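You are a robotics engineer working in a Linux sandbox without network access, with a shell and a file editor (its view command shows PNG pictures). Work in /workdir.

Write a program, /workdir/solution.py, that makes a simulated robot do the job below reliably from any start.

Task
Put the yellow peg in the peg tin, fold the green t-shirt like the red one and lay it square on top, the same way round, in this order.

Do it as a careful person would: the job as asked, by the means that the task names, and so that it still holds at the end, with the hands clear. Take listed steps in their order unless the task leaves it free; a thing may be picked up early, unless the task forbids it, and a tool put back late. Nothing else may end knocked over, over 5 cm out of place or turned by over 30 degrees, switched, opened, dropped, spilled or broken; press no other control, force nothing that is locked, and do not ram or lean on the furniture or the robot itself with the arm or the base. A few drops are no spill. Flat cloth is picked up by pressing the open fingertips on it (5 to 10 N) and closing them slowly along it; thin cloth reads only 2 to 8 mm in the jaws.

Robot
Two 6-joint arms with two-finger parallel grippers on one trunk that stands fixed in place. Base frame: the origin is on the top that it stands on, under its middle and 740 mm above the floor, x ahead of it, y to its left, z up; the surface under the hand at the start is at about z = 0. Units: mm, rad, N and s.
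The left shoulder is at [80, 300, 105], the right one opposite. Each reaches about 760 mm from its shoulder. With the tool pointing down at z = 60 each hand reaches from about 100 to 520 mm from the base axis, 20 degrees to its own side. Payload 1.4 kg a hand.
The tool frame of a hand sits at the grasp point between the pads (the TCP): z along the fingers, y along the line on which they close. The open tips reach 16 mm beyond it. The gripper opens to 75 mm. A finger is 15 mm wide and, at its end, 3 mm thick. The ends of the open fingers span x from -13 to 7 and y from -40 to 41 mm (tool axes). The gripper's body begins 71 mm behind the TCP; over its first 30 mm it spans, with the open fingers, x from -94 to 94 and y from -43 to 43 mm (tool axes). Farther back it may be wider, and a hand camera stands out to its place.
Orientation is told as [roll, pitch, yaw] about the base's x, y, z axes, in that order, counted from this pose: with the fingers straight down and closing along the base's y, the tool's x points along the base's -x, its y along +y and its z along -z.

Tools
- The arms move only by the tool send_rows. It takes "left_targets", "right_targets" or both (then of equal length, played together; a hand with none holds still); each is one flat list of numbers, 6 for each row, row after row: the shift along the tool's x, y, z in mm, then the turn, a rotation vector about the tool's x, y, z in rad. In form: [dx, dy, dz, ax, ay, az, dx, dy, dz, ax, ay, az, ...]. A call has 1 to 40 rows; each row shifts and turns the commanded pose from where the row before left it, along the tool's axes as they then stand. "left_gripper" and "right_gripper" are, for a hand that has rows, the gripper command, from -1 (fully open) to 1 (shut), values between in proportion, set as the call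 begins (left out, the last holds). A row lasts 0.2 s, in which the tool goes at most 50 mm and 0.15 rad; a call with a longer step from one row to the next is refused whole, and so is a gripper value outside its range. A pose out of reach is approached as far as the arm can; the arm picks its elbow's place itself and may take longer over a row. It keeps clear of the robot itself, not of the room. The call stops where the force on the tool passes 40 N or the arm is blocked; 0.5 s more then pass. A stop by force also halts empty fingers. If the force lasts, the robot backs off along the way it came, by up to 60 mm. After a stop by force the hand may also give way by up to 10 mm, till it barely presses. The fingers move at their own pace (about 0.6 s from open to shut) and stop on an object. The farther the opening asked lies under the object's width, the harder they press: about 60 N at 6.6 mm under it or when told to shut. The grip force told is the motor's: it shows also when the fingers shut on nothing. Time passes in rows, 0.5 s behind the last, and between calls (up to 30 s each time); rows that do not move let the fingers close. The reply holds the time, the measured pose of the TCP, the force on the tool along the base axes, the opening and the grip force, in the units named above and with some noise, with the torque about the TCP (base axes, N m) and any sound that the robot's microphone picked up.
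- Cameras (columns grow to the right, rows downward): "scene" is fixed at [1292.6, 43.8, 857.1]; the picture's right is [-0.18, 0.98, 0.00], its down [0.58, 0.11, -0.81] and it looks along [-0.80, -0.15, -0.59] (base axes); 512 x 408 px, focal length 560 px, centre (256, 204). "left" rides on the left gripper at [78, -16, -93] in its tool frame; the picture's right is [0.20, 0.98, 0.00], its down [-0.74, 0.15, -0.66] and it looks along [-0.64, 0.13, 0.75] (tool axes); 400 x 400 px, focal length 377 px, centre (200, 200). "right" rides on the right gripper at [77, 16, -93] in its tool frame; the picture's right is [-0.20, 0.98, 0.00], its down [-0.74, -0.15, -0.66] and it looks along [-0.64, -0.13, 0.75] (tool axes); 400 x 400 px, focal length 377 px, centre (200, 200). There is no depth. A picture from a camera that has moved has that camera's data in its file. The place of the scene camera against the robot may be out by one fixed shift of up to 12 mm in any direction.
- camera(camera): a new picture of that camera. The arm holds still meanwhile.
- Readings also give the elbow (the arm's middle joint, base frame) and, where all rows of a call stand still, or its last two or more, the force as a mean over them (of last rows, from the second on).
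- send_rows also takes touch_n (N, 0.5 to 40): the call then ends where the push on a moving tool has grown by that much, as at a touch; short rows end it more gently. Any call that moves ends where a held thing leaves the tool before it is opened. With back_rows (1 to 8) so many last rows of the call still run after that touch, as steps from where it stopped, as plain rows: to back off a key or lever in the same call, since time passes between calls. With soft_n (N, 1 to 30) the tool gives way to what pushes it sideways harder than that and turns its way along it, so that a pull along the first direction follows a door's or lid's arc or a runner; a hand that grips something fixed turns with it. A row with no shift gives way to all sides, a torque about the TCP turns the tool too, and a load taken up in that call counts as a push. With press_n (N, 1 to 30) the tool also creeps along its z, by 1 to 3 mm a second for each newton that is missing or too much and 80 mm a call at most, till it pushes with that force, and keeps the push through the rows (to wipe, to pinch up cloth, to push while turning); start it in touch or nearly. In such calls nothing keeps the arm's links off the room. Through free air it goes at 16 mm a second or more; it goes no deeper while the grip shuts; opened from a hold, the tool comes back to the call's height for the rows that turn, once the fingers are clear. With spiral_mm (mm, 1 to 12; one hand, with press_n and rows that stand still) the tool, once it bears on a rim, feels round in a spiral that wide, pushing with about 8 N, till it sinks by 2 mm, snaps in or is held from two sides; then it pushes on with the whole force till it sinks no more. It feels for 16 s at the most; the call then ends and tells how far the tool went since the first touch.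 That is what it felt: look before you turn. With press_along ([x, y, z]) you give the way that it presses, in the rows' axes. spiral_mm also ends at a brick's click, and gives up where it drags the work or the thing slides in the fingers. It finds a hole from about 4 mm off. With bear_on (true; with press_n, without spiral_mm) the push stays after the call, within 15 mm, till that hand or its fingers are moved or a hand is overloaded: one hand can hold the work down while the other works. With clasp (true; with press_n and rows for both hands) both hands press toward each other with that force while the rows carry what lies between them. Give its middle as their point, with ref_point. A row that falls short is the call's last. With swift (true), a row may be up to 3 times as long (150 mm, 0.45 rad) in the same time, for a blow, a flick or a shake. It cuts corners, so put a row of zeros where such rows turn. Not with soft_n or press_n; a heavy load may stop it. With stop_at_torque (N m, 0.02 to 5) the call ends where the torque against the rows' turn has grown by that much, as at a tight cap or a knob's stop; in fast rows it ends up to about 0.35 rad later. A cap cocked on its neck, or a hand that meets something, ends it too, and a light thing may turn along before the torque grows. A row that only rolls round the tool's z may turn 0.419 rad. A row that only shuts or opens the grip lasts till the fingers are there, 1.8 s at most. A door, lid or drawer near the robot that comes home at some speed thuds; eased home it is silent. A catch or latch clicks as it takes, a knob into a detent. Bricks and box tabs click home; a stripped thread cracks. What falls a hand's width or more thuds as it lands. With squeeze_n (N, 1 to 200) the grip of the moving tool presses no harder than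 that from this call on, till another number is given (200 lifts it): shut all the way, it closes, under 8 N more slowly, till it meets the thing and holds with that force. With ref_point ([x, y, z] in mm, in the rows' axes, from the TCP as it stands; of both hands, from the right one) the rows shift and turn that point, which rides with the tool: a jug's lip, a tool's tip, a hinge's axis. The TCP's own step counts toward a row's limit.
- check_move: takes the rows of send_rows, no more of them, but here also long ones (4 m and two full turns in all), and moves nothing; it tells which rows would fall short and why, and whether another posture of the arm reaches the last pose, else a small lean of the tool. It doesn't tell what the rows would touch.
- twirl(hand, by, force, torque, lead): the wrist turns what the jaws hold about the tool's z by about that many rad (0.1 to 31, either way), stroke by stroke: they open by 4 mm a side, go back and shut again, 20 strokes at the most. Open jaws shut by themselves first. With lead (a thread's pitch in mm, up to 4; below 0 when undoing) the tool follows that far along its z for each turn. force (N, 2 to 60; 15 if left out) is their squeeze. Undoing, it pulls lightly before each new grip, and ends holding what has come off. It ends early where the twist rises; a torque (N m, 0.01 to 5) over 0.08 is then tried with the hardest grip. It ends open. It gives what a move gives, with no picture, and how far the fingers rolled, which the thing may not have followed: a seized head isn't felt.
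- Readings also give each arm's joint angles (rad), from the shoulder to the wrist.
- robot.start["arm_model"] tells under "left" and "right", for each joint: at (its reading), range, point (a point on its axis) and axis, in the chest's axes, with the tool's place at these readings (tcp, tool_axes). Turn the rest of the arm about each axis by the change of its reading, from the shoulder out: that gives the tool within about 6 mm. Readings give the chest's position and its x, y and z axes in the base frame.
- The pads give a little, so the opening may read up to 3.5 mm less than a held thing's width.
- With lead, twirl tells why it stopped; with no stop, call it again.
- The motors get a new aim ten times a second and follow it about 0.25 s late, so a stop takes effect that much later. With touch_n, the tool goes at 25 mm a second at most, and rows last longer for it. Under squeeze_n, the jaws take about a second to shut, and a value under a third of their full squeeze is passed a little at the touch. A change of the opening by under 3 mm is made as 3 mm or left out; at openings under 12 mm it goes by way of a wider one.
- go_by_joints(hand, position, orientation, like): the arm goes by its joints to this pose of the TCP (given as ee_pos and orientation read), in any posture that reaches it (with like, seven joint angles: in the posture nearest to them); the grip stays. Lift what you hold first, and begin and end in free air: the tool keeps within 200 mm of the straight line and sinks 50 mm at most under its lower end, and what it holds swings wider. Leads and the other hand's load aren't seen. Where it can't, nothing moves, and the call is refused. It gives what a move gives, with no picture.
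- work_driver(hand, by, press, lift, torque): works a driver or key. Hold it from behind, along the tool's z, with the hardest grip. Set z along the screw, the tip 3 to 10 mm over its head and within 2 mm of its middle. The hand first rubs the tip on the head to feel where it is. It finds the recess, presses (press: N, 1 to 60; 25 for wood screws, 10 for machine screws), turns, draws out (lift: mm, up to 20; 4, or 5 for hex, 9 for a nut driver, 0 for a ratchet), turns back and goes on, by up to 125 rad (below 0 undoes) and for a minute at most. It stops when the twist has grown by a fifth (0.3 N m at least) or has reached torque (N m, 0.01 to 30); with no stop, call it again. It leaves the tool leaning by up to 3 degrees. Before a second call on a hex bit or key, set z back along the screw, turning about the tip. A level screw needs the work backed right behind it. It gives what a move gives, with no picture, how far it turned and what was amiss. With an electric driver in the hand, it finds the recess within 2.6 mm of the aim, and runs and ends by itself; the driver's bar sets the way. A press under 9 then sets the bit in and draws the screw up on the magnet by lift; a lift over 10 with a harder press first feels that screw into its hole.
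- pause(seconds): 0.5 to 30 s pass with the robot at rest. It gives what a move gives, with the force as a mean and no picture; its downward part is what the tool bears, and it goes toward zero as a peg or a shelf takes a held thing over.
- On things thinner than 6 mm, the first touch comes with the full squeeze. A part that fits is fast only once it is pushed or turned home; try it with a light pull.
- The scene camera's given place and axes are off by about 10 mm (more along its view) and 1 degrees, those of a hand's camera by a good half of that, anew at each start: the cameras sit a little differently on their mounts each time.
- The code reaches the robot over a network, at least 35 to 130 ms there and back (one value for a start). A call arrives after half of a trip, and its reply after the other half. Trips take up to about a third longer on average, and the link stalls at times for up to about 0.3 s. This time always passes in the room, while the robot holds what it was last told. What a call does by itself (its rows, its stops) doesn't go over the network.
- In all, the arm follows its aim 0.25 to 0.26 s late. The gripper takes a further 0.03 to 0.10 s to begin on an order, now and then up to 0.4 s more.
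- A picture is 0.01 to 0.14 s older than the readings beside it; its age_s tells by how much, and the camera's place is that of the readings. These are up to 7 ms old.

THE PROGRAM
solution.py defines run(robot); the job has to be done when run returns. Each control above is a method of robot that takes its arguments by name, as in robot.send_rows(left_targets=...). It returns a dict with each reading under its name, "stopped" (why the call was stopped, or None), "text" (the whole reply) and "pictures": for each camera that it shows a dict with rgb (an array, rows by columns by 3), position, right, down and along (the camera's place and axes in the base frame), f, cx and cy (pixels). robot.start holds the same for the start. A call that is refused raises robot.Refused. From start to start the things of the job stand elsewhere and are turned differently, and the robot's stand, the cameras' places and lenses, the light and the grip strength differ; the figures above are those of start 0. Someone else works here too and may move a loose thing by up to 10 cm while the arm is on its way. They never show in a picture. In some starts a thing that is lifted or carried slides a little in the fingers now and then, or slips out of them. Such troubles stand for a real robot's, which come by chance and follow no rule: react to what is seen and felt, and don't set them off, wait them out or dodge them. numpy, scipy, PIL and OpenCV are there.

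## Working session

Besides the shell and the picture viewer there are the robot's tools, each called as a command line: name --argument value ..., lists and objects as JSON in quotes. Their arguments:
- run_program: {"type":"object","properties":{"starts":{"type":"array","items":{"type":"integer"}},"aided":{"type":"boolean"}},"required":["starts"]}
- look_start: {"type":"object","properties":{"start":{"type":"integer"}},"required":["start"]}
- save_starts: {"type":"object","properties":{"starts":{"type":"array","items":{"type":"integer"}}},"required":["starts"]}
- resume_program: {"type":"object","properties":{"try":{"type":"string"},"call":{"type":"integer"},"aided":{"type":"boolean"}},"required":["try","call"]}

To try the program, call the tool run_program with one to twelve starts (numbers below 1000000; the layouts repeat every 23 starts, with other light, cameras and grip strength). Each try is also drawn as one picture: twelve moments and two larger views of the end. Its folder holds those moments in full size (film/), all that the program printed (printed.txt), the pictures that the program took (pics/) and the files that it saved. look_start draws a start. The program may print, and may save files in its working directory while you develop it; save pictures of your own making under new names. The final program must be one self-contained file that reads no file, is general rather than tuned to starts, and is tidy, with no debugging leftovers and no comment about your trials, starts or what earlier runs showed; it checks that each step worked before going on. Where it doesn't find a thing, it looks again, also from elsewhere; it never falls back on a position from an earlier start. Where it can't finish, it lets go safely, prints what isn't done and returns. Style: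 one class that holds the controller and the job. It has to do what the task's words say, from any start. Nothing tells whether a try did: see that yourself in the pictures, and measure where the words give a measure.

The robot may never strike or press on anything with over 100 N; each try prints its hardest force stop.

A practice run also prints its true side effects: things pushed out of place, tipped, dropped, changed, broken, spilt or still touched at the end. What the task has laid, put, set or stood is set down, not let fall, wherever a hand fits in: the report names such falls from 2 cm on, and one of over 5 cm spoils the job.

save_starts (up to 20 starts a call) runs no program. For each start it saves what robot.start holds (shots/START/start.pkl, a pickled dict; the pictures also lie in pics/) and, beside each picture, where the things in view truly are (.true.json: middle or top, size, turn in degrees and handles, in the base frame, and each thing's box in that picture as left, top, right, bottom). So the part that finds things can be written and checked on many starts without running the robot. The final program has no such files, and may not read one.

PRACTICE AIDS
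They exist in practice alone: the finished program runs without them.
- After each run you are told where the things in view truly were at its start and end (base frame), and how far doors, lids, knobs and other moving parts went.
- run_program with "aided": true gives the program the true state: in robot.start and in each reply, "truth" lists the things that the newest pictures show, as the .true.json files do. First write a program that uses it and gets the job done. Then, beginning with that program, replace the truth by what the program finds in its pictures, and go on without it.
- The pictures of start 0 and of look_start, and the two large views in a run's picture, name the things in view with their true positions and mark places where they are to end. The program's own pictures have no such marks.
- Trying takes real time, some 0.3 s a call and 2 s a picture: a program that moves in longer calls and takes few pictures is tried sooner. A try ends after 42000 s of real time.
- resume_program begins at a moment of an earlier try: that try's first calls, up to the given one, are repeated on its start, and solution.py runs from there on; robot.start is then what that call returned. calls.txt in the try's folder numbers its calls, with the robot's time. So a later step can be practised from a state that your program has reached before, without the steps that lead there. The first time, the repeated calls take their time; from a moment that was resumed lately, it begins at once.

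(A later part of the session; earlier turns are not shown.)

```bash
cd /workdir; F=""; for d in $(ls -d runs/* | tail -2); do echo $d; cut -c1-150 $d/out.txt | tail -n +9;  cat $d/printed.txt | tail; done; python3 - <<'E'
import glob,cv2,numpy as np
rows=[]
for d in sorted(glob.glob('/workdir/runs/*'))[-2:]:
    S=sorted(glob.glob(d+'/pics/*scene.png'))[1:]; Lf=sorted(glob.glob(d+'/pics/*left.png'))
    r=[cv2.resize(cv2.imread(f)[110:290,332:512],(360,360),interpolation=cv2.INTER_CUBIC) for f in S[:4]]+[cv2.imread(Lf[-1])[20:380,20:380]]
    rows.append(np.hstack(r))
cv2.imwrite('/workdir/view/t.png',np.vstack(rows))
E
```

```text
runs/018_start187
packet [493. 234.] 14.3 200 169 top 36.0 | to pile [  -7. -232.] 0.3
#60 t=102.0 w=120 go left tip [475.  301.4  77.1] err [ 0.3 -2.9 -5. ] [ 1.1  1.3 -0.1] F [10.7, 1.4, 2.0] gap 55.4 
#61 t=103.8 w=139 press left tip [477.1 305.    7.4] err [ 2.   0.9 10.1] [ 0.1 -0.4  0.2] F [6.0, 0.6, 5.5] gap 55.4 
#63 t=106.0 w=213 close left tip [477.9 299.6   8.4] err [ 2.6 -4.  11.8] [-1.8 -1.1  0.3] F [2.2, 0.3, 4.1] gap 6.3 
#66 t=107.2 w=256 drag left tip [466.1 341.7 101.3] err [-0.7  0.1 -6.6] [-1.   0.7  0.1] F [-1.3, -0.6, -3.2] gap 6.1 
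[444.0, 461.0, 31.0]
#69 t=108.5 w=292 drag left tip [455.3 398.1 105.4] err [ 0.3 -0.4  3.2] [-0.9 -0.9  0. ] F [-5.2, -3.0, -4.2] gap 6.1 
[444.0, 461.0, 31.0]
#72 t=109.7 w=330 drag left tip [441.1 450.7  77.8] err [-1.8 -4.5  4.4] [-1.3 -0.8 -0.1] F [1.7, -0.1, 0.5] gap 6.1 
[444.0, 461.0, 31.0]
#75 t=111.2 w=379 drag left tip [428.3 521.5  61. ] err [ 1.4 -9.3  5. ] [-2.  -1.8  0. ] F [-7.3, -5.9, -0.9] gap 6.1 
[435.0, 504.0, 31.0]
#78 t=112.8 w=422 release left tip [417.  565.2 107.9] err [-1.1  0.1 -2.1] [-1.1 -0.5  0. ] F [5.6, 3.1, 2.9] gap 30.2 
#79 t=117.0 w=438 view left tip [270.5 422.5 354.5] err [-4.4  4.  -0.9] [-1.1 -0.7  0.2] F [0.2, 0.9, 3.0] gap 74.9 
packet [450. 453.] 14.6 191 173 top 79.0 | to pile [ 4. -9.] 0.6
   shirt [[375.0, 390.0, 43.0], [366.0, 473.0, 46.0], [454.0, 402.0, 41.0], [419.0, 491.0, 55.0]] neck [353.0, 432.0, 44.0] top 79.0 open 0.26
[([435.0, 504.0, 31.0], 104.0), ([441.0, 467.0, 10.0], 101.0)]
packet [450. 453.] 14.6 191 173 top 79.0 | to pile [ 4. -9.] 0.6
#82 t=121.1 w=449 go left tip [449.  454.7 116.9] err [-1.1  1.6  4.8] [ 0.2 -1.  -0.4] F [-9.1, -3.6, -4.5] gap 74.9 
#83 t=122.6 w=470 press left tip [451.  454.1  52.6] err [1.  1.1 6.6] [ 0.3 -0.7  0.2] F [-0.3, -0.4, 3.1] gap 74.7 
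#84 t=123.8 w=511 slide left tip [449.  446.7  51.8] err [ 9.4 11.4  5.6] [ 1.6 -2.9  0.1] F [6.7, 3.7, 6.4] gap 74.9 
packet [448. 452.] 14.4 191 171 top 82.0 | to pile [  1. -10.] 0.4
#86 t=125.0 w=545 up left tip [438.4 436.8 112.2] err [-0.   2.1 -9.7] [-0.6  1.4  0.3] F [-0.8, 0.6, -2.4] gap 74.9 
#87 t=129.2 w=556 view left tip [276.7 419.9 353.2] err [ 2.1  1.4 -2. ] [-1.2  0.4  0.7] F [1.1, 0.3, 3.6] gap 74.9 
packet [449. 452.] 14.8 194 171 top 80.0 | to pile [  3. -10.] 0.8
   shirt [[375.0, 389.0, 43.0], [366.0, 473.0, 46.0], [453.0, 401.0, 41.0], [418.0, 490.0, 55.0]] neck [351.0, 427.0, 44.0] top 80.0 open 0.26
[([434.0, 504.0, 31.0], 104.0), ([441.0, 467.0, 10.0], 101.0)]
runs/019_start187
packet [493. 234.] 13.9 200 169 top 36.0 | to pile [  -8. -233.] -0.1
#60 t=102.1 w=125 go left tip [475.4 300.4  77.4] err [ 0.4 -3.9 -4.7] [ 0.9  1.2 -0.2] F [9.2, 1.1, 1.9] gap 55.4 
#61 t=103.9 w=140 press left tip [478.1 305.6   7.4] err [ 2.5  1.5 10.1] [ 0.1 -1.1  0.1] F [0.8, -0.4, 4.3] gap 55.4 
#63 t=106.1 w=206 close left tip [478.  302.6   8.1] err [ 2.4 -1.2 11.5] [-1.  -1.2  0. ] F [4.7, 1.1, 5.5] gap 5.8 
#66 t=107.8 w=260 drag left tip [467.2 341.4 128.9] err [ 0.1 -0.4 -6.1] [-0.8  0.5 -0. ] F [8.2, 1.7, 1.2] gap 5.8 
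[444.0, 461.0, 31.0]
#69 t=109.0 w=292 drag left tip [455.3 397.9 129.5] err [ 0.1 -0.7  4.1] [-0.9 -1.2 -0.2] F [-5.6, -3.3, -3.5] gap 5.8 
[444.0, 461.0, 31.0]
#72 t=110.3 w=326 drag left tip [444.  452.9  82.6] err [ 0.8 -2.6  4.4] [-1.  -1.6 -0.1] F [-0.3, -1.2, -0.2] gap 5.8 
[444.0, 461.0, 31.0]
#75 t=111.7 w=372 drag left tip [429.4 523.6  60.3] err [ 2.5 -7.5  4.3] [-1.7 -1.6 -0.1] F [-9.5, -6.3, -3.5] gap 5.8 
[438.0, 495.0, 31.0]
#78 t=113.4 w=425 release left tip [418.7 565.5 105.5] err [ 0.7  0.3 -4.5] [-1.3 -0.3 -0.1] F [6.9, 4.1, 2.7] gap 29.7 
#79 t=117.5 w=453 view left tip [270.  423.8 354.1] err [-4.9  5.3 -1.3] [-1.  -0.8  0.4] F [0.4, 1.4, 3.0] gap 75.1 
packet [449. 452.] 14.3 190 175 top 77.0 | to pile [  3. -10.] 0.3
   shirt [[375.0, 386.0, 46.0], [361.0, 474.0, 48.0], [455.0, 398.0, 45.0], [418.0, 490.0, 56.0]] neck [351.0, 427.0, 43.0] top 77.0 open 0.26
[([438.0, 495.0, 31.0], 103.0), ([442.0, 464.0, 10.0], 101.0)]
```

View /workdir/view/t.png

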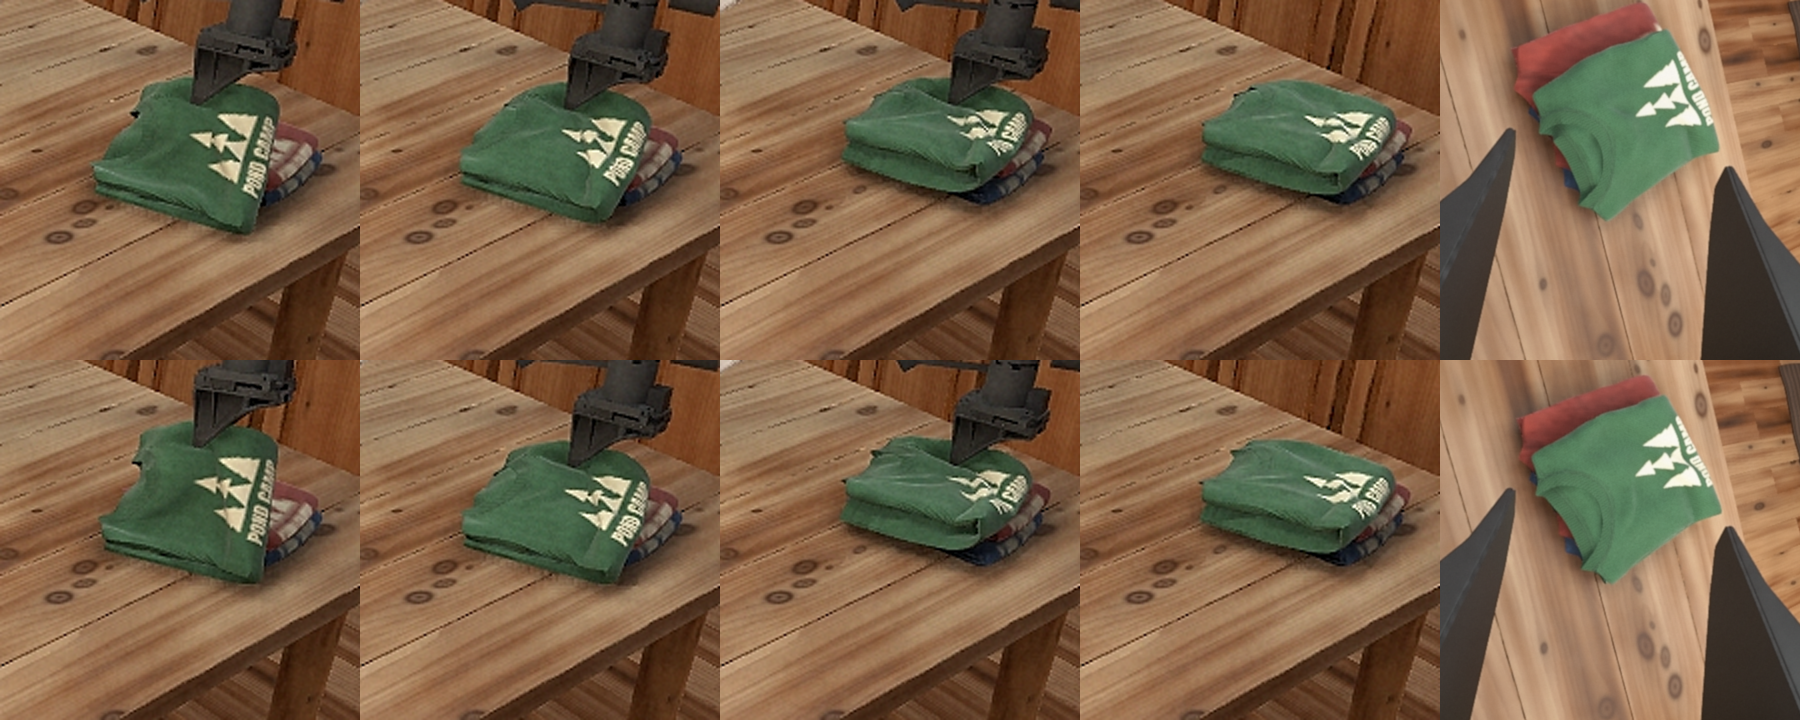

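```bash
cd /workdir; ls; ls dev runs; cat solution.py; cat dev/base.py
```

```text
dev
pics
runs
shots
solution.py
start0
view
dev:
__pycache__
base.py
coll.pkl
coll.py
exp_fold.py
fake.py
fk.sh
kin.py
lay.py
layouts.pkl
m2.py
mont.py
outline.py
rect.py
stiff.py
strip.py
tile.py
views.py

runs:
003_start3
004_start26
004_start3
004_start49
004_start72
005_start26
005_start3
005_start49
005_start72
006_start118
006_start141
006_start164
006_start187
006_start210
006_start233
006_start256
006_start26
006_start3
006_start49
006_start72
006_start95
007_start118
007_start141
007_start164
007_start187
007_start210
007_start26
007_start3
007_start49
007_start72
007_start95
008_start3
009_start3
010_start118
010_start141
010_start164
010_start187
010_start210
010_start233
010_start256
010_start26
010_start3
010_start49
010_start72
010_start95
011_start187
012_start187
013_start187
014_start26
014_start3
015_start187
016_start187
017_start187
018_start187
019_start187
import sys; sys.path.insert(0,'/workdir/dev')
from base import *
def rot(a): a=np.radians(a); return np.array([[np.cos(a),-np.sin(a)],[np.sin(a),np.cos(a)]])
class J(Base):
    def packet(s):
        g=s.thing('green t-shirt'); C=np.array(g['corners'])[:,:2]; c=C.mean(0); n=c-g['neck'][:2]
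        E=[(C[i]+C[(i+1)%4]-C[(i+2)%4]-C[(i+3)%4])/2 for i in range(4)]; i=np.argmax([e@n/np.linalg.norm(e) for e in E])
        s.c=c; s.a=np.degrees(np.arctan2(E[i][1],E[i][0])); s.L,s.B=np.linalg.norm(E[i]),np.linalg.norm(E[(i+1)%4])
        print('packet',c.round(),round(s.a,1),round(s.L),round(s.B),'top',g['top_z'],'| to pile',(rot(-s.pa)@(c-s.pc)).round(),round(s.a-s.pa,1))
    def place(s,c1,a1,z=-2,top=0,n=2):
        h='left'; s.packet(); p=s.c; y=-(a1-s.a)/2+np.degrees(np.arctan2(p[1]-300,p[0]-60))*0.5
        P=lambda p,y,z:s.aim(h,np.r_[p,z+top],y,0)
        s.goto(h,P(p,y,70),75); s.sync(h)
        s.play({h:s.dense(h,[P(p,y,30),P(p,y,z)],15)},tag='press')
        for i in range(n):
            p=p+c1-s.c; y=y+a1-s.a
            s.play({h:s.dense(h,[P(p,y,z)],25,.1)+[P(p,y,z)]},tag='slide'); s.shot('right'); s.packet()
            if np.linalg.norm(c1-s.c)<8 and abs(a1-s.a)<4: break
        s.play({h:s.dense(h,[P(p,y,30),P(p,y,80)],30)},tag='up')
    def tilted(s,tip,out,tilt,h='left'):
        """closing along the heading out, the outer finger lower by tilt"""
        az=np.degrees(np.arctan2(tip[1]-300,tip[0]-60))
        R=Rot.from_rotvec(np.r_[rot(out+90)[:,0],0]*np.radians(tilt)).as_matrix()@rpy(np.radians([0,0,out-90]))
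        e=np.degrees(Rot.from_matrix(R@R0).as_euler('xyz')); return s.aim(h,tip,e[2],e[1],e[0])
    def drag(s,at,out,op,tilt,lift,marks=(.35,.65)):
        h='left'; s.packet(); at=np.array(at,float)
        sz=lambda L,B:np.array([np.sign(at[0])*L/2-at[0],np.sign(at[1])*B/2-at[1]])*(at!=0)
        a=s.c+rot(s.a)@sz(s.L,s.B); b=s.pc+rot(s.pa)@sz(s.L,s.B); up=op/2*np.sin(np.radians(tilt))
        P=lambda z:s.tilted(np.r_[a,z+up],s.a+out,tilt)
        s.goto(h,P(75),op); s.sync(h)
        s.play({h:s.dense(h,[P(30),P(-10)],15)},tag='press'); s.shot('left')
        s.play({h:[P(-10-.2*i) for i in range(1,5)]},{h:0},'close'); s.shot('left','right')
        if s.r['left_finger_gap']<1: raise SystemExit
        D=np.linalg.norm(b-a); ws=np.linspace(0,1,13)
        Q=lambda w,z,d=0:s.tilted(np.r_[a+(b-a)*w+rot(s.pa+out)[:,0]*d,z],s.a+(s.pa-s.a)*w+out,tilt*(1-w))
        W=[Q(w,np.interp(w*D,[0,35,85,170,D],[35,lift,lift,66,56])) for w in ws]
        for part in (W[:3],W[3:6],W[6:9],W[9:]):
            s.play({h:s.dense(h,part)},tag='drag'); s.shot('right','scene'); print(s.thing('folded red t-shirt')['centre'])
        s.play({h:s.dense(h,[Q(1,56,3),Q(1,56,10),Q(1,58,25),Q(1,70,35),Q(1,110,35)])},{h:30},'release')
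    def go(s):
        r=pickle.load(open('/workdir/dev/layouts.pkl','rb'))[3]['folded red t-shirt']; s.pc=np.array(r['centre'][:2]); s.pa=r['yaw']-90
        s.play({'right':s.jpath('right',s.view_q('right',[380,330,0],60,-1))},tag='view'); s.shot('right'); k=s.variant
        s.place(s.pc+rot(s.pa)@[8,-225],s.pa+2,n=1); s.drag((0.,12),90,56,15,[108,135][k])
        s.look()
        if k==0: s.place(s.c+rot(s.pa)@[-15,-15],s.a+8,z=4,top=42,n=1); s.look()
    def look(s):
        s.play({'left':s.jpath('left',s.view_q('left',np.r_[s.pc,50],30,-1))},{'left':75},tag='view'); s.shot('left','scene'); s.packet(); s.gshow()
        print([(s.thing(n)['centre'],s.thing(n)['yaw']) for n in('folded red t-shirt','folded blue t-shirt')])
def run(robot):
    try: J(robot,('015_start187',52)).go()
    except SystemExit: print('abort')
import os,sys,time,pickle,numpy as np
from scipy.spatial.transform import Rotation as Rot
from scipy.optimize import minimize
from kin import Kin,rpy,R0
SIDES=('left','right'); SG={'left':1,'right':-1}
TIP=np.array([-3.,0,16])
def pose(tip,yaw=0,pitch=0,roll=0):
    R=rpy(np.radians([roll,pitch,yaw])); return np.array(tip,float)-R@TIP,R
def gcmd(gap): return float(np.clip(1-gap/37.5,-1,1))
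class Base:
    strict=True
    def __init__(s,robot,src=None):
        if 'fake' not in os.getcwd(): sys.stdout=open('out.txt','w',buffering=1)
        s.robot=robot; s.r=robot.start; s.log=[]; s.t0=time.time(); s.n=0
        s.kin={h:Kin(s.r if 'arm_model' in s.r and not src else pickle.load(open('/workdir/shots/3/start.pkl','rb')),h) for h in SIDES}
        if src:
            e=[e for e in pickle.load(open('/workdir/runs/'+src[0]+'/log.pkl','rb')) if e.get('n')==src[1]] or [pickle.load(open('/workdir/runs/'+src[0]+'/log.pkl','rb'))[src[1]-1]]
            s.r={**e[0]['r'],**s.r}; s.n=src[1]
        s.cmd={h:s.meas(h) for h in SIDES}
        for i in range(1000):
            try: os.mkdir(f'/tmp/variant/{i}'); s.variant=i; break
            except FileExistsError: pass
            except FileNotFoundError: s.variant=0; break
        print('variant',s.variant,time.strftime('%X'))
        s.cp={'left':np.array([78,-16,-93.]),'right':np.array([77,16,-93.])}
        s.cR={'left':np.array([[.2034,.9791,0],[-.7372,.1532,-.658],[-.6443,.1338,.753]]).T,'right':np.array([[-.2034,.9791,0],[-.7372,-.1532,-.658],[-.6443,-.1338,.753]]).T}
        s.truth=s.r.get('truth')
        s.start=int(__import__('re').search(r'start(\d+)',os.getcwd()).group(1))
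    def meas(s,h): return np.array(s.r[h+'_ee_pos']),rpy(s.r[h+'_orientation'])
    def tip(s,h): p,R=s.meas(h); return p+R@TIP
    def q(s,h): return np.array(s.r[h+'_joint angles'])[[0,1,3,4,5,6]]
    def thing(s,name):
        tr=s.truth
        if isinstance(tr,dict): tr=tr.get('things',tr)
        for t in tr:
            if t['name']==name: return t
    def note(s,tag):
        s.log.append(dict(n=s.n,tag=tag,cmd=dict(s.cmd),r={k:v for k,v in s.r.items() if k not in('pictures','arm_model')},wall=time.time()-s.t0))
        pickle.dump(s.log,open('log.pkl','wb'))
    def play(s,paths,gap={},tag='',**o):
        n=max(len(p) for p in paths.values())
        for a in range(0,n,40):
            kw=dict(o)
            for h,P in paths.items():
                P=list(P)+[P[-1]]*(n-len(P)); rows=[]; p,R=s.cmd[h]
                for pp,RR in P[a:a+40]:
                    rows+=list(R.T@(pp-p))+list(Rot.from_matrix(R.T@RR).as_rotvec()); p,R=pp,RR
                s.cmd[h]=(p,R); kw[h+'_targets']=[float(v) for v in rows]
                if h in gap and a==0: kw[h+'_gripper']=gcmd(gap[h])
            s.r=s.robot.send_rows(**kw); s.n+=1; s.note(tag)
            if s.r['stopped'] or 'out of reach' in s.r['text']:
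                print('!!',s.r['stopped'],[l for l in s.r['text'].split('\n') if 'reach' in l])
                if s.strict: raise SystemExit
                for h in paths:
                    if np.linalg.norm(s.meas(h)[0]-s.cmd[h][0])>25: s.cmd[h]=s.meas(h)
            for h in paths:
                p,R=s.meas(h)
                print(f"#{s.n} t={s.r['time']} w={time.time()-s.t0:.0f} {tag} {h} tip",s.tip(h).round(1),'err',(p-s.cmd[h][0]).round(1),np.degrees(Rot.from_matrix(R@s.cmd[h][1].T).as_rotvec()).round(1),'F',s.r[h+'_contact_force'],'gap',s.r[h+'_finger_gap'],s.r['stopped'] or '',flush=True)
    def line(s,a,b,step=40,turn=0.13):
        rv=Rot.from_matrix(a[1].T@b[1]).as_rotvec()
        n=max(1,int(np.ceil(max(np.linalg.norm(b[0]-a[0])/step,np.linalg.norm(rv)/turn))))
        ta,tb=a[0]+a[1]@TIP,b[0]+b[1]@TIP; out=[]
        for k in range(1,n+1):
            R=a[1]@Rot.from_rotvec(rv*k/n).as_matrix(); out.append((ta+(tb-ta)*k/n-R@TIP,R))
        return out
    def through(s,h,poses,step=40,turn=0.13):
        out=[];a=s.cmd[h]
        for b in poses: out+=s.line(a,b,step,turn); a=b
        return out
    def jpath(s,h,q1,step=46,turn=0.14):
        k=s.kin[h]; q0=k.ik(*s.cmd[h],s.q(h),margin=0)[0]
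        for n in range(1,200):
            P=[s.cmd[h]]+[k.fk(q0+(q1-q0)*i/n) for i in range(1,n+1)]
            if all(np.linalg.norm(a[0]-b[0])<step and Rot.from_matrix(a[1].T@b[1]).magnitude()<turn for a,b in zip(P,P[1:])): return P[1:]
    def ik(s,h,P):
        k=s.kin[h]; q,e=k.ik(*P,margin=0.04)
        return q if e<1 else None
    def view_q(s,h,tgt,maxang=20,rollsign=None):
        k=s.kin[h]; sg=SG[h]; best=None
        def f(q):
            p,R=k.fk(q); c=p+R@s.cp[h]; d=R@s.cR[h]@np.array([0,-0.15,1]); d/=np.linalg.norm(d)
            v=np.array(tgt)-c; n=np.linalg.norm(v)
            return -c[2]+30000*np.sum((v/n-d)**2)+2*max(0,np.degrees(np.arccos(-v[2]/n))-maxang)**2
        az=np.arctan2(tgt[1]-300*sg,tgt[0]-60)
        rs=rollsign or 1
        q0=np.array([-sg*az-0.45*rs,-0.2,1.3,1.45,1.57-0.6*rs,2.0*rs])
        r=minimize(f,q0,bounds=[(a+.08,b-.08) for a,b in k.rng],method='L-BFGS-B',options=dict(maxiter=60))
        return r.x
    def shot(s,*cams):
        for c in cams:
            r=s.robot.camera(camera=c); s.n+=1; s.r={**s.r,**r}; s.note('shot '+c)
            if 'truth' in r: s.truth=r['truth']
    def gshow(s):
        g=s.thing('green t-shirt')
        if g: print('   shirt',g['own_corners'],'neck',g['neck'],'top',g['top_z'],'open',g.get('lies_open'))
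    def frame(s):
        g=s.thing('green t-shirt'); c=np.array(g['own_corners'])[:,:2]; s.o=np.array(g['neck'][:2])
        e=(c[0]+c[1])/2-s.o; s.e=e/np.linalg.norm(e); s.nv=np.array([-s.e[1],s.e[0]]); s.yaw=np.degrees(np.arctan2(e[1],e[0]))
    def W(s,u,v,z): return np.r_[s.o+u*s.e+v*s.nv,z]
    def aim(s,h,tip,yaw=0,pitch=0,roll=0,margin=0.08):
        """pose with the least extra outward lean that the arm can reach"""
        tip=np.array(tip,float); R=rpy(np.radians([roll,pitch,yaw])); d=tip[:2]-[60,300*SG[h]]; ax=np.array([d[1],-d[0],0])/np.linalg.norm(d)
        best=None
        for t in np.radians(np.arange(0,80,1.0)):
            RR=Rot.from_rotvec(ax*t).as_matrix()@R; P=(tip-RR@TIP,RR); m=s.kin[h].solve(*P)[1]
            if m>margin: return P
            if best is None or m>best[0]: best=(m,P)
        print('no reach',h,tip,yaw,best[0]); return best[1]
    def dense(s,h,poses,step=48,turn=0.145): return s.through(h,poses,step,turn)
    def sync(s,*hs):
        for h in hs: s.cmd[h]=s.meas(h)
    def both(s,f,ts,step=48,turn=0.145):
        """paths of equal length for both hands through f(h,t)"""
        out={h:[] for h in SIDES}; a=dict(s.cmd)
        for t in ts:
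            b={h:f(h,t) for h in SIDES}; n=max(len(s.line(a[h],b[h],step,turn)) for h in SIDES)
            for h in SIDES:
                rv=Rot.from_matrix(a[h][1].T@b[h][1]).as_rotvec()
                out[h]+=[(a[h][0]+(b[h][0]-a[h][0])*k/n,a[h][1]@Rot.from_rotvec(rv*k/n).as_matrix()) for k in range(1,n+1)]
            a=b
        return out
    def goto(s,h,P,gap=None,tag='go'):
        s.play({h:s.jpath(h,s.kin[h].solve(*P)[0])},{} if gap is None else {h:gap},tag)
```

```bash
cd /workdir; cat dev/exp_fold.py; cat dev/kin.py; cat dev/coll.py
```

```text
import sys; sys.path.insert(0,'/workdir/dev')
from base import *
def arc(a,b,peak,n=12,z0=14,z1=16):
    a,b=np.array(a,float),np.array(b,float); out=[]
    for t in np.linspace(0,np.pi,n+1)[1:]:
        w=(1-np.cos(t))/2; p=a+(b-a)*w; z=z0+(z1-z0)*w
        out.append((p[0],p[1],z+(peak-z)*np.sin(t),w))
    return out
class J(Base):
    def reframe(s):
        g=s.thing('green t-shirt'); s.o=np.array(g['neck'][:2]); c=np.array(g['own_corners'])[:2,:2].mean(0)-s.o; a=np.arctan2(c[1],c[0])
        s.e=np.array([np.cos(a),np.sin(a)]); s.nv=np.array([-s.e[1],s.e[0]]); s.yaw=np.degrees(a); print('frame',s.o,round(s.yaw,1))
    def top(s,at,gap=0):
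        s.play({'left':s.jpath('left',s.ik('left',pose([300,330,130],0,-15)))},tag='away')
        s.play({'right':s.jpath('right',s.view_q('right',at,48,-1))},{'right':75},tag='view'); s.shot('right','scene'); s.gshow()
    def slide(s,d):
        h='left'; P=lambda w,z:s.aim(h,s.W(340,0,z)+np.r_[d,0]*w,0,0)
        s.goto(h,P(0,70),75); s.sync(h)
        s.play({h:s.dense(h,[P(0,20),P(0,-8)],15)},tag='press')
        s.play({h:s.dense(h,[P(1,-8)],20)+[P(1,-8)]*2+s.line(P(1,-8),P(1,80),30)},tag='slide'); s.shot('scene'); s.gshow()
    def cross(s,peak,n,v=68,a=12,b=410,op=46):
        P=lambda h,t:s.aim(h,s.W(t[0],SG[h]*t[1],t[2]),s.yaw-(90+10*(1-min(1,t[0]/200)))*SG[h],-28)
        for h in SIDES: s.goto(h,P(h,(a+70,v+30,70)),op)
        s.sync(*SIDES)
        s.play(s.both(P,[(a,v,50),(a,v,14),(a,v,-8)],20),tag='press'); s.shot('left','right')
        s.play(s.both(P,[(a,v,-8.2-.2*i) for i in range(4)]),{h:0 for h in SIDES},'close')
        if min(s.r[h+'_finger_gap'] for h in SIDES)<1: raise SystemExit
        W=[(a,v,16)]+[w[:3] for w in arc((a,v),(b,v),peak,n=n,z1=22)]
        if n<9: s.play(s.both(P,W,145,.44),tag='arc',swift=True)
        else:
            s.play(s.both(P,W[:n*2//3+1]),tag='arc'); s.shot('scene')
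            s.play(s.both(P,W[n*2//3+1:]),tag='arc')
        s.shot('scene','left')
        s.play(s.both(P,[(b+3,v,22),(b+9,v,22),(b+25,v,23),(b+40,v,33),(b+45,v,70),(b,v+90,90)]),{h:20 for h in SIDES},'release')
    def turn(s,c,c1,y0,y1,z=0):
        h='left'; P=lambda w,z:s.aim(h,np.r_[c+(c1-c)*w,z],y0+(y1-y0)*w,0)
        s.goto(h,P(0,70),75); s.sync(h)
        s.play({h:s.dense(h,[P(0,30),P(0,z)],15)},tag='press')
        for ws in np.linspace(0,1,25)[1:].reshape(2,-1):
            s.play({h:s.dense(h,[P(w,z) for w in ws])},tag='turn'); s.shot('right'); s.gshow()
        s.play({h:s.dense(h,[P(1,30),P(1,90)],30)},tag='up')
    def go(s):
        s.shot('scene'); s.reframe(); k=s.variant
        s.slide(np.array([85.,-10])); s.reframe()
        s.cross(*[(90,15),(150,15),(110,6)][k])
        s.top(s.W(320,0,0))
        c=np.array(s.thing('green t-shirt')['centre'][:2]); print(s.thing('green t-shirt'))
        s.turn(c,np.array([350.,170]),-125,55,z=[0,-6,4][k]); s.top(np.array([350.,170,0]))
def run(robot):
    try: J(robot,('010_start187',22)).go()
    except SystemExit: print('abort')
import numpy as np,pickle
from scipy.spatial.transform import Rotation as Rot
R0=np.diag([-1.,1,-1])
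def rpy(o): return Rot.from_euler('xyz',o).as_matrix()@R0
def rotm(a,t):
    x,y,z=a; K=np.array([[0,-z,y],[z,0,-x],[-y,x,0]])
    return np.eye(3)+np.sin(t)*K+(1-np.cos(t))*K@K
class Kin:
    def __init__(s,start,side):
        m=start['arm_model'][side]; J=[0,1,3,4,5,6]
        c=np.array(start['chest position'])
        s.at=np.array(m['at'])[J]; s.rng=np.array(m['range'])[J]
        s.pt=np.array(m['point'])[J]+c; a=np.array(m['axis'])[J]; s.ax=a/np.linalg.norm(a,axis=1)[:,None]
        s.tcp=np.array(m['tcp'])+c; s.R=Rot.from_matrix(np.array(m['tool_axes']).T).as_matrix()
    def fk(s,q,full=False):
        R=np.eye(3);t=np.zeros(3);P=[];A=[]
        for i in range(6):
            P.append(R@s.pt[i]+t);A.append(R@s.ax[i])
            r=rotm(s.ax[i],q[i]-s.at[i]); t=t+R@(s.pt[i]-r@s.pt[i]); R=R@r
        if full: return R@s.tcp+t,R@s.R,np.array(P),np.array(A)
        return R@s.tcp+t,R@s.R
    def setup(s):
        P,A=s.pt,s.ax
        s.W=P[4]+A[4]*((P[5]-P[4])@A[4])
        s.off=s.R.T@(s.tcp-s.W); s.r0=np.linalg.norm((P[1]-P[0])[:2])
        s.L=[np.linalg.norm(a-b) for a,b in((P[2],P[1]),(P[3],P[2]),(s.W,P[3]))]
        s.sign=np.array([np.sign(A[0][2]),1,1,1,np.sign(A[4]@-s.R[:,0]),np.sign(A[5]@-s.R[:,2])])
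        s.zero=s.at-s.sign*s.geo(s.tcp,s.R)[0]
    def geo(s,p,R):
        W=p-R@s.off; d=W-s.pt[0]; az=np.arctan2(d[1],d[0])
        M=rotm((0,0,1),-az)@R@R0
        pitch,lean,roll=np.arctan2(M[0,2],M[2,2]),-np.arcsin(np.clip(M[1,2],-1,1)),np.arctan2(M[1,0],M[1,1])
        x=np.hypot(d[0],d[1])-s.r0+s.L[2]*np.sin(pitch); z=W[2]-s.pt[1][2]+s.L[2]*np.cos(pitch)
        D=np.hypot(x,z); a,b=s.L[:2]
        bend=np.arccos(np.clip((D*D-a*a-b*b)/(2*a*b),-1,1))
        up=np.arctan2(x,z)-np.arctan2(b*np.sin(bend),a+b*np.cos(bend))
        return np.array([az,up,bend,pitch-up-bend,lean,roll]),a+b-D
    def solve(s,p,R):
        if not hasattr(s,'zero'): s.setup()
        g,spare=s.geo(p,R); q=s.zero+s.sign*g
        return q,min((q-s.rng[:,0]).min(),(s.rng[:,1]-q).min(),spare/100-0.02)
    def ik(s,p,R,q=None,margin=0.03):
        q,m=s.solve(p,R); return q,max(0,margin-m)*1000
    def ik_(s,p,R,q=None,margin=0.03,n=60):
        q=s.at.copy() if q is None else q.copy()
        for _ in range(n):
            pp,RR,P,A=s.fk(q,True)
            e=np.r_[p-pp,200*Rot.from_matrix(R@RR.T).as_rotvec()]
            if np.linalg.norm(e)<0.3: break
            Jm=np.vstack([np.cross(A,pp-P).T,200*A.T])
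            d=np.linalg.solve(Jm.T@Jm+100*np.eye(6),Jm.T@e); d*=min(1,0.4/np.abs(d).max())
            q=np.clip(q+d,s.rng[:,0]+margin,s.rng[:,1]-margin)
        return q,np.linalg.norm(e)
if __name__=='__main__':
    st=pickle.load(open('/workdir/shots/0/start.pkl','rb'))
    k=Kin(st,'left')
    for pitch in (20,0,-15,-30,-45,-60,-90):
        print('pitch',pitch)
        for z in (10,60,120,200,280,360,450):
            ok=[r for r in range(0,800,10) if k.ik(np.array([60+r,300,z]),rpy([0,np.radians(pitch),0]))[1]<1]
            print('  z',z,(ok[0],ok[-1],len(ok)*10) if ok else None)
"""sphere model of the arms, fitted to check_move answers"""
import sys; sys.path.insert(0,'/workdir/dev')
from kin import *
import glob,re,os
st=pickle.load(open('/workdir/shots/3/start.pkl','rb')); K={h:Kin(st,h) for h in('left','right')}
def frames(h,q):
    k=K[h]; R=np.eye(3);t=np.zeros(3);out=[]
    for i in range(6):
        r=rotm(k.ax[i],q[i]-k.at[i]); t=t+R@(k.pt[i]-r@k.pt[i]); R=R@r
        out.append((R@k.pt[i]+t,R))
    out.append((R@k.tcp+t,R@k.R)); return out
kl=K['left']; P=kl.pt
S=[(0,[10,0,-20+50],45),(0,[15,0,50],40)]+[(1,(P[2]-P[1])*w,33) for w in(.2,.4,.6,.8,1)]+[(2,(P[3]-P[2])*w+[0,0,25],33) for w in(.25,.5,.75)]+[(3,[0,0,0],38),(3,[45,0,-60],35),(3,[60,0,-75],30),(5,[0,0,30],33),(5,[0,0,-10],35)]+[(6,p,r) for p,r in(([-70,0,-90],28),([-35,0,-88],35),([0,20,-85],25),([0,-20,-85],25),([40,0,-90],22),([80,0,-95],22),([0,0,-45],28),([0,0,-5],20))]
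link=np.array([s[0] for s in S]); X0=np.array([list(s[1])+[s[2]] for s in S],float)
def world(F,X,h):
    c=X[:,:3]*([1,1,1] if h=='left' else [1,-1,1])
    return F[0][:,link]+np.einsum('nsij,sj->nsi',F[1][:,link],c)
def pack(h,Q):
    F=[frames(h,q) for q in Q]; return np.array([[f[0] for f in a] for a in F]),np.array([[f[1] for f in a] for a in F])
A,B=np.where(link>=3)[0],np.where(link<=1)[0]
def clear(FL,FR,X,pole):
    W=[world(FL,X,'left'),world(FR,X,'right')]; r=X[:,3]; M=np.where(link>=2)[0]
    o=(np.linalg.norm(W[0][:,M,None]-W[1][:,None,M],axis=-1)-r[M,None]-r[M]).reshape(len(W[0]),-1).min(1)
    b=[np.minimum((np.linalg.norm(w[:,A,None]-w[:,None,B],axis=-1)-r[A,None]-r[B]).reshape(len(w),-1).min(1),(np.linalg.norm(w[:,A,:2],axis=-1)-r[A]-pole).min(1)) for w in W]
    return o,b[0],b[1]
def clearance(ql,qr):
    X,pole=MODEL; return [float(v[0]) for v in clear(pack('left',[ql]),pack('right',[qr]),X,pole)]
if __name__=='__main__':
    from scipy.optimize import least_squares
    D=sum((pickle.load(open(f,'rb')) for f in glob.glob('/workdir/runs/*/coll.pkl')),[])
    FL,FR=(pack(h,[d[0][h] for d in D]) for h in K)
    T=[dict((a,c) for a,c in re.findall(r'(left|right) hand would fall short: row [\d, ]+ \(row \d+: ([^;)]*)',d[1])) for d in D]
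    yo=np.array([-1 if any('other' in v for v in t.values()) and not any('body' in v for v in t.values()) else 0 if t else 1 for t in T])
    yb=[np.array([1 if h not in t else -1 if 'body' in t[h] else 0 for t in T]) for h in K]
    def res(x):
        o,l,r=clear(FL,FR,x[:-1].reshape(-1,4),x[-1]); y=np.r_[yo,yb[0],yb[1]]; m=np.r_[o,l,r]*y
        return np.r_[np.sqrt(np.logaddexp(0,-m/3))*(y!=0),(x-x0)/40]
    x0=np.r_[X0.ravel(),45]; x=least_squares(res,x0,max_nfev=25,diff_step=None,x_scale=10).x
    o,l,r=clear(FL,FR,x[:-1].reshape(-1,4),x[-1])
    for n,v,y in(('other',o,yo),('left',l,yb[0]),('right',r,yb[1])): print(n,(y<0).sum(),'wrong',(v*y<0).sum(),np.sort(v[v*y<0]).round())
    print(np.c_[link,x[:-1].reshape(-1,4)].round(),x[-1]); pickle.dump((x[:-1].reshape(-1,4),x[-1]),open('/workdir/dev/coll.pkl','wb'))
else: MODEL=pickle.load(open('/workdir/dev/coll.pkl','rb'))
```

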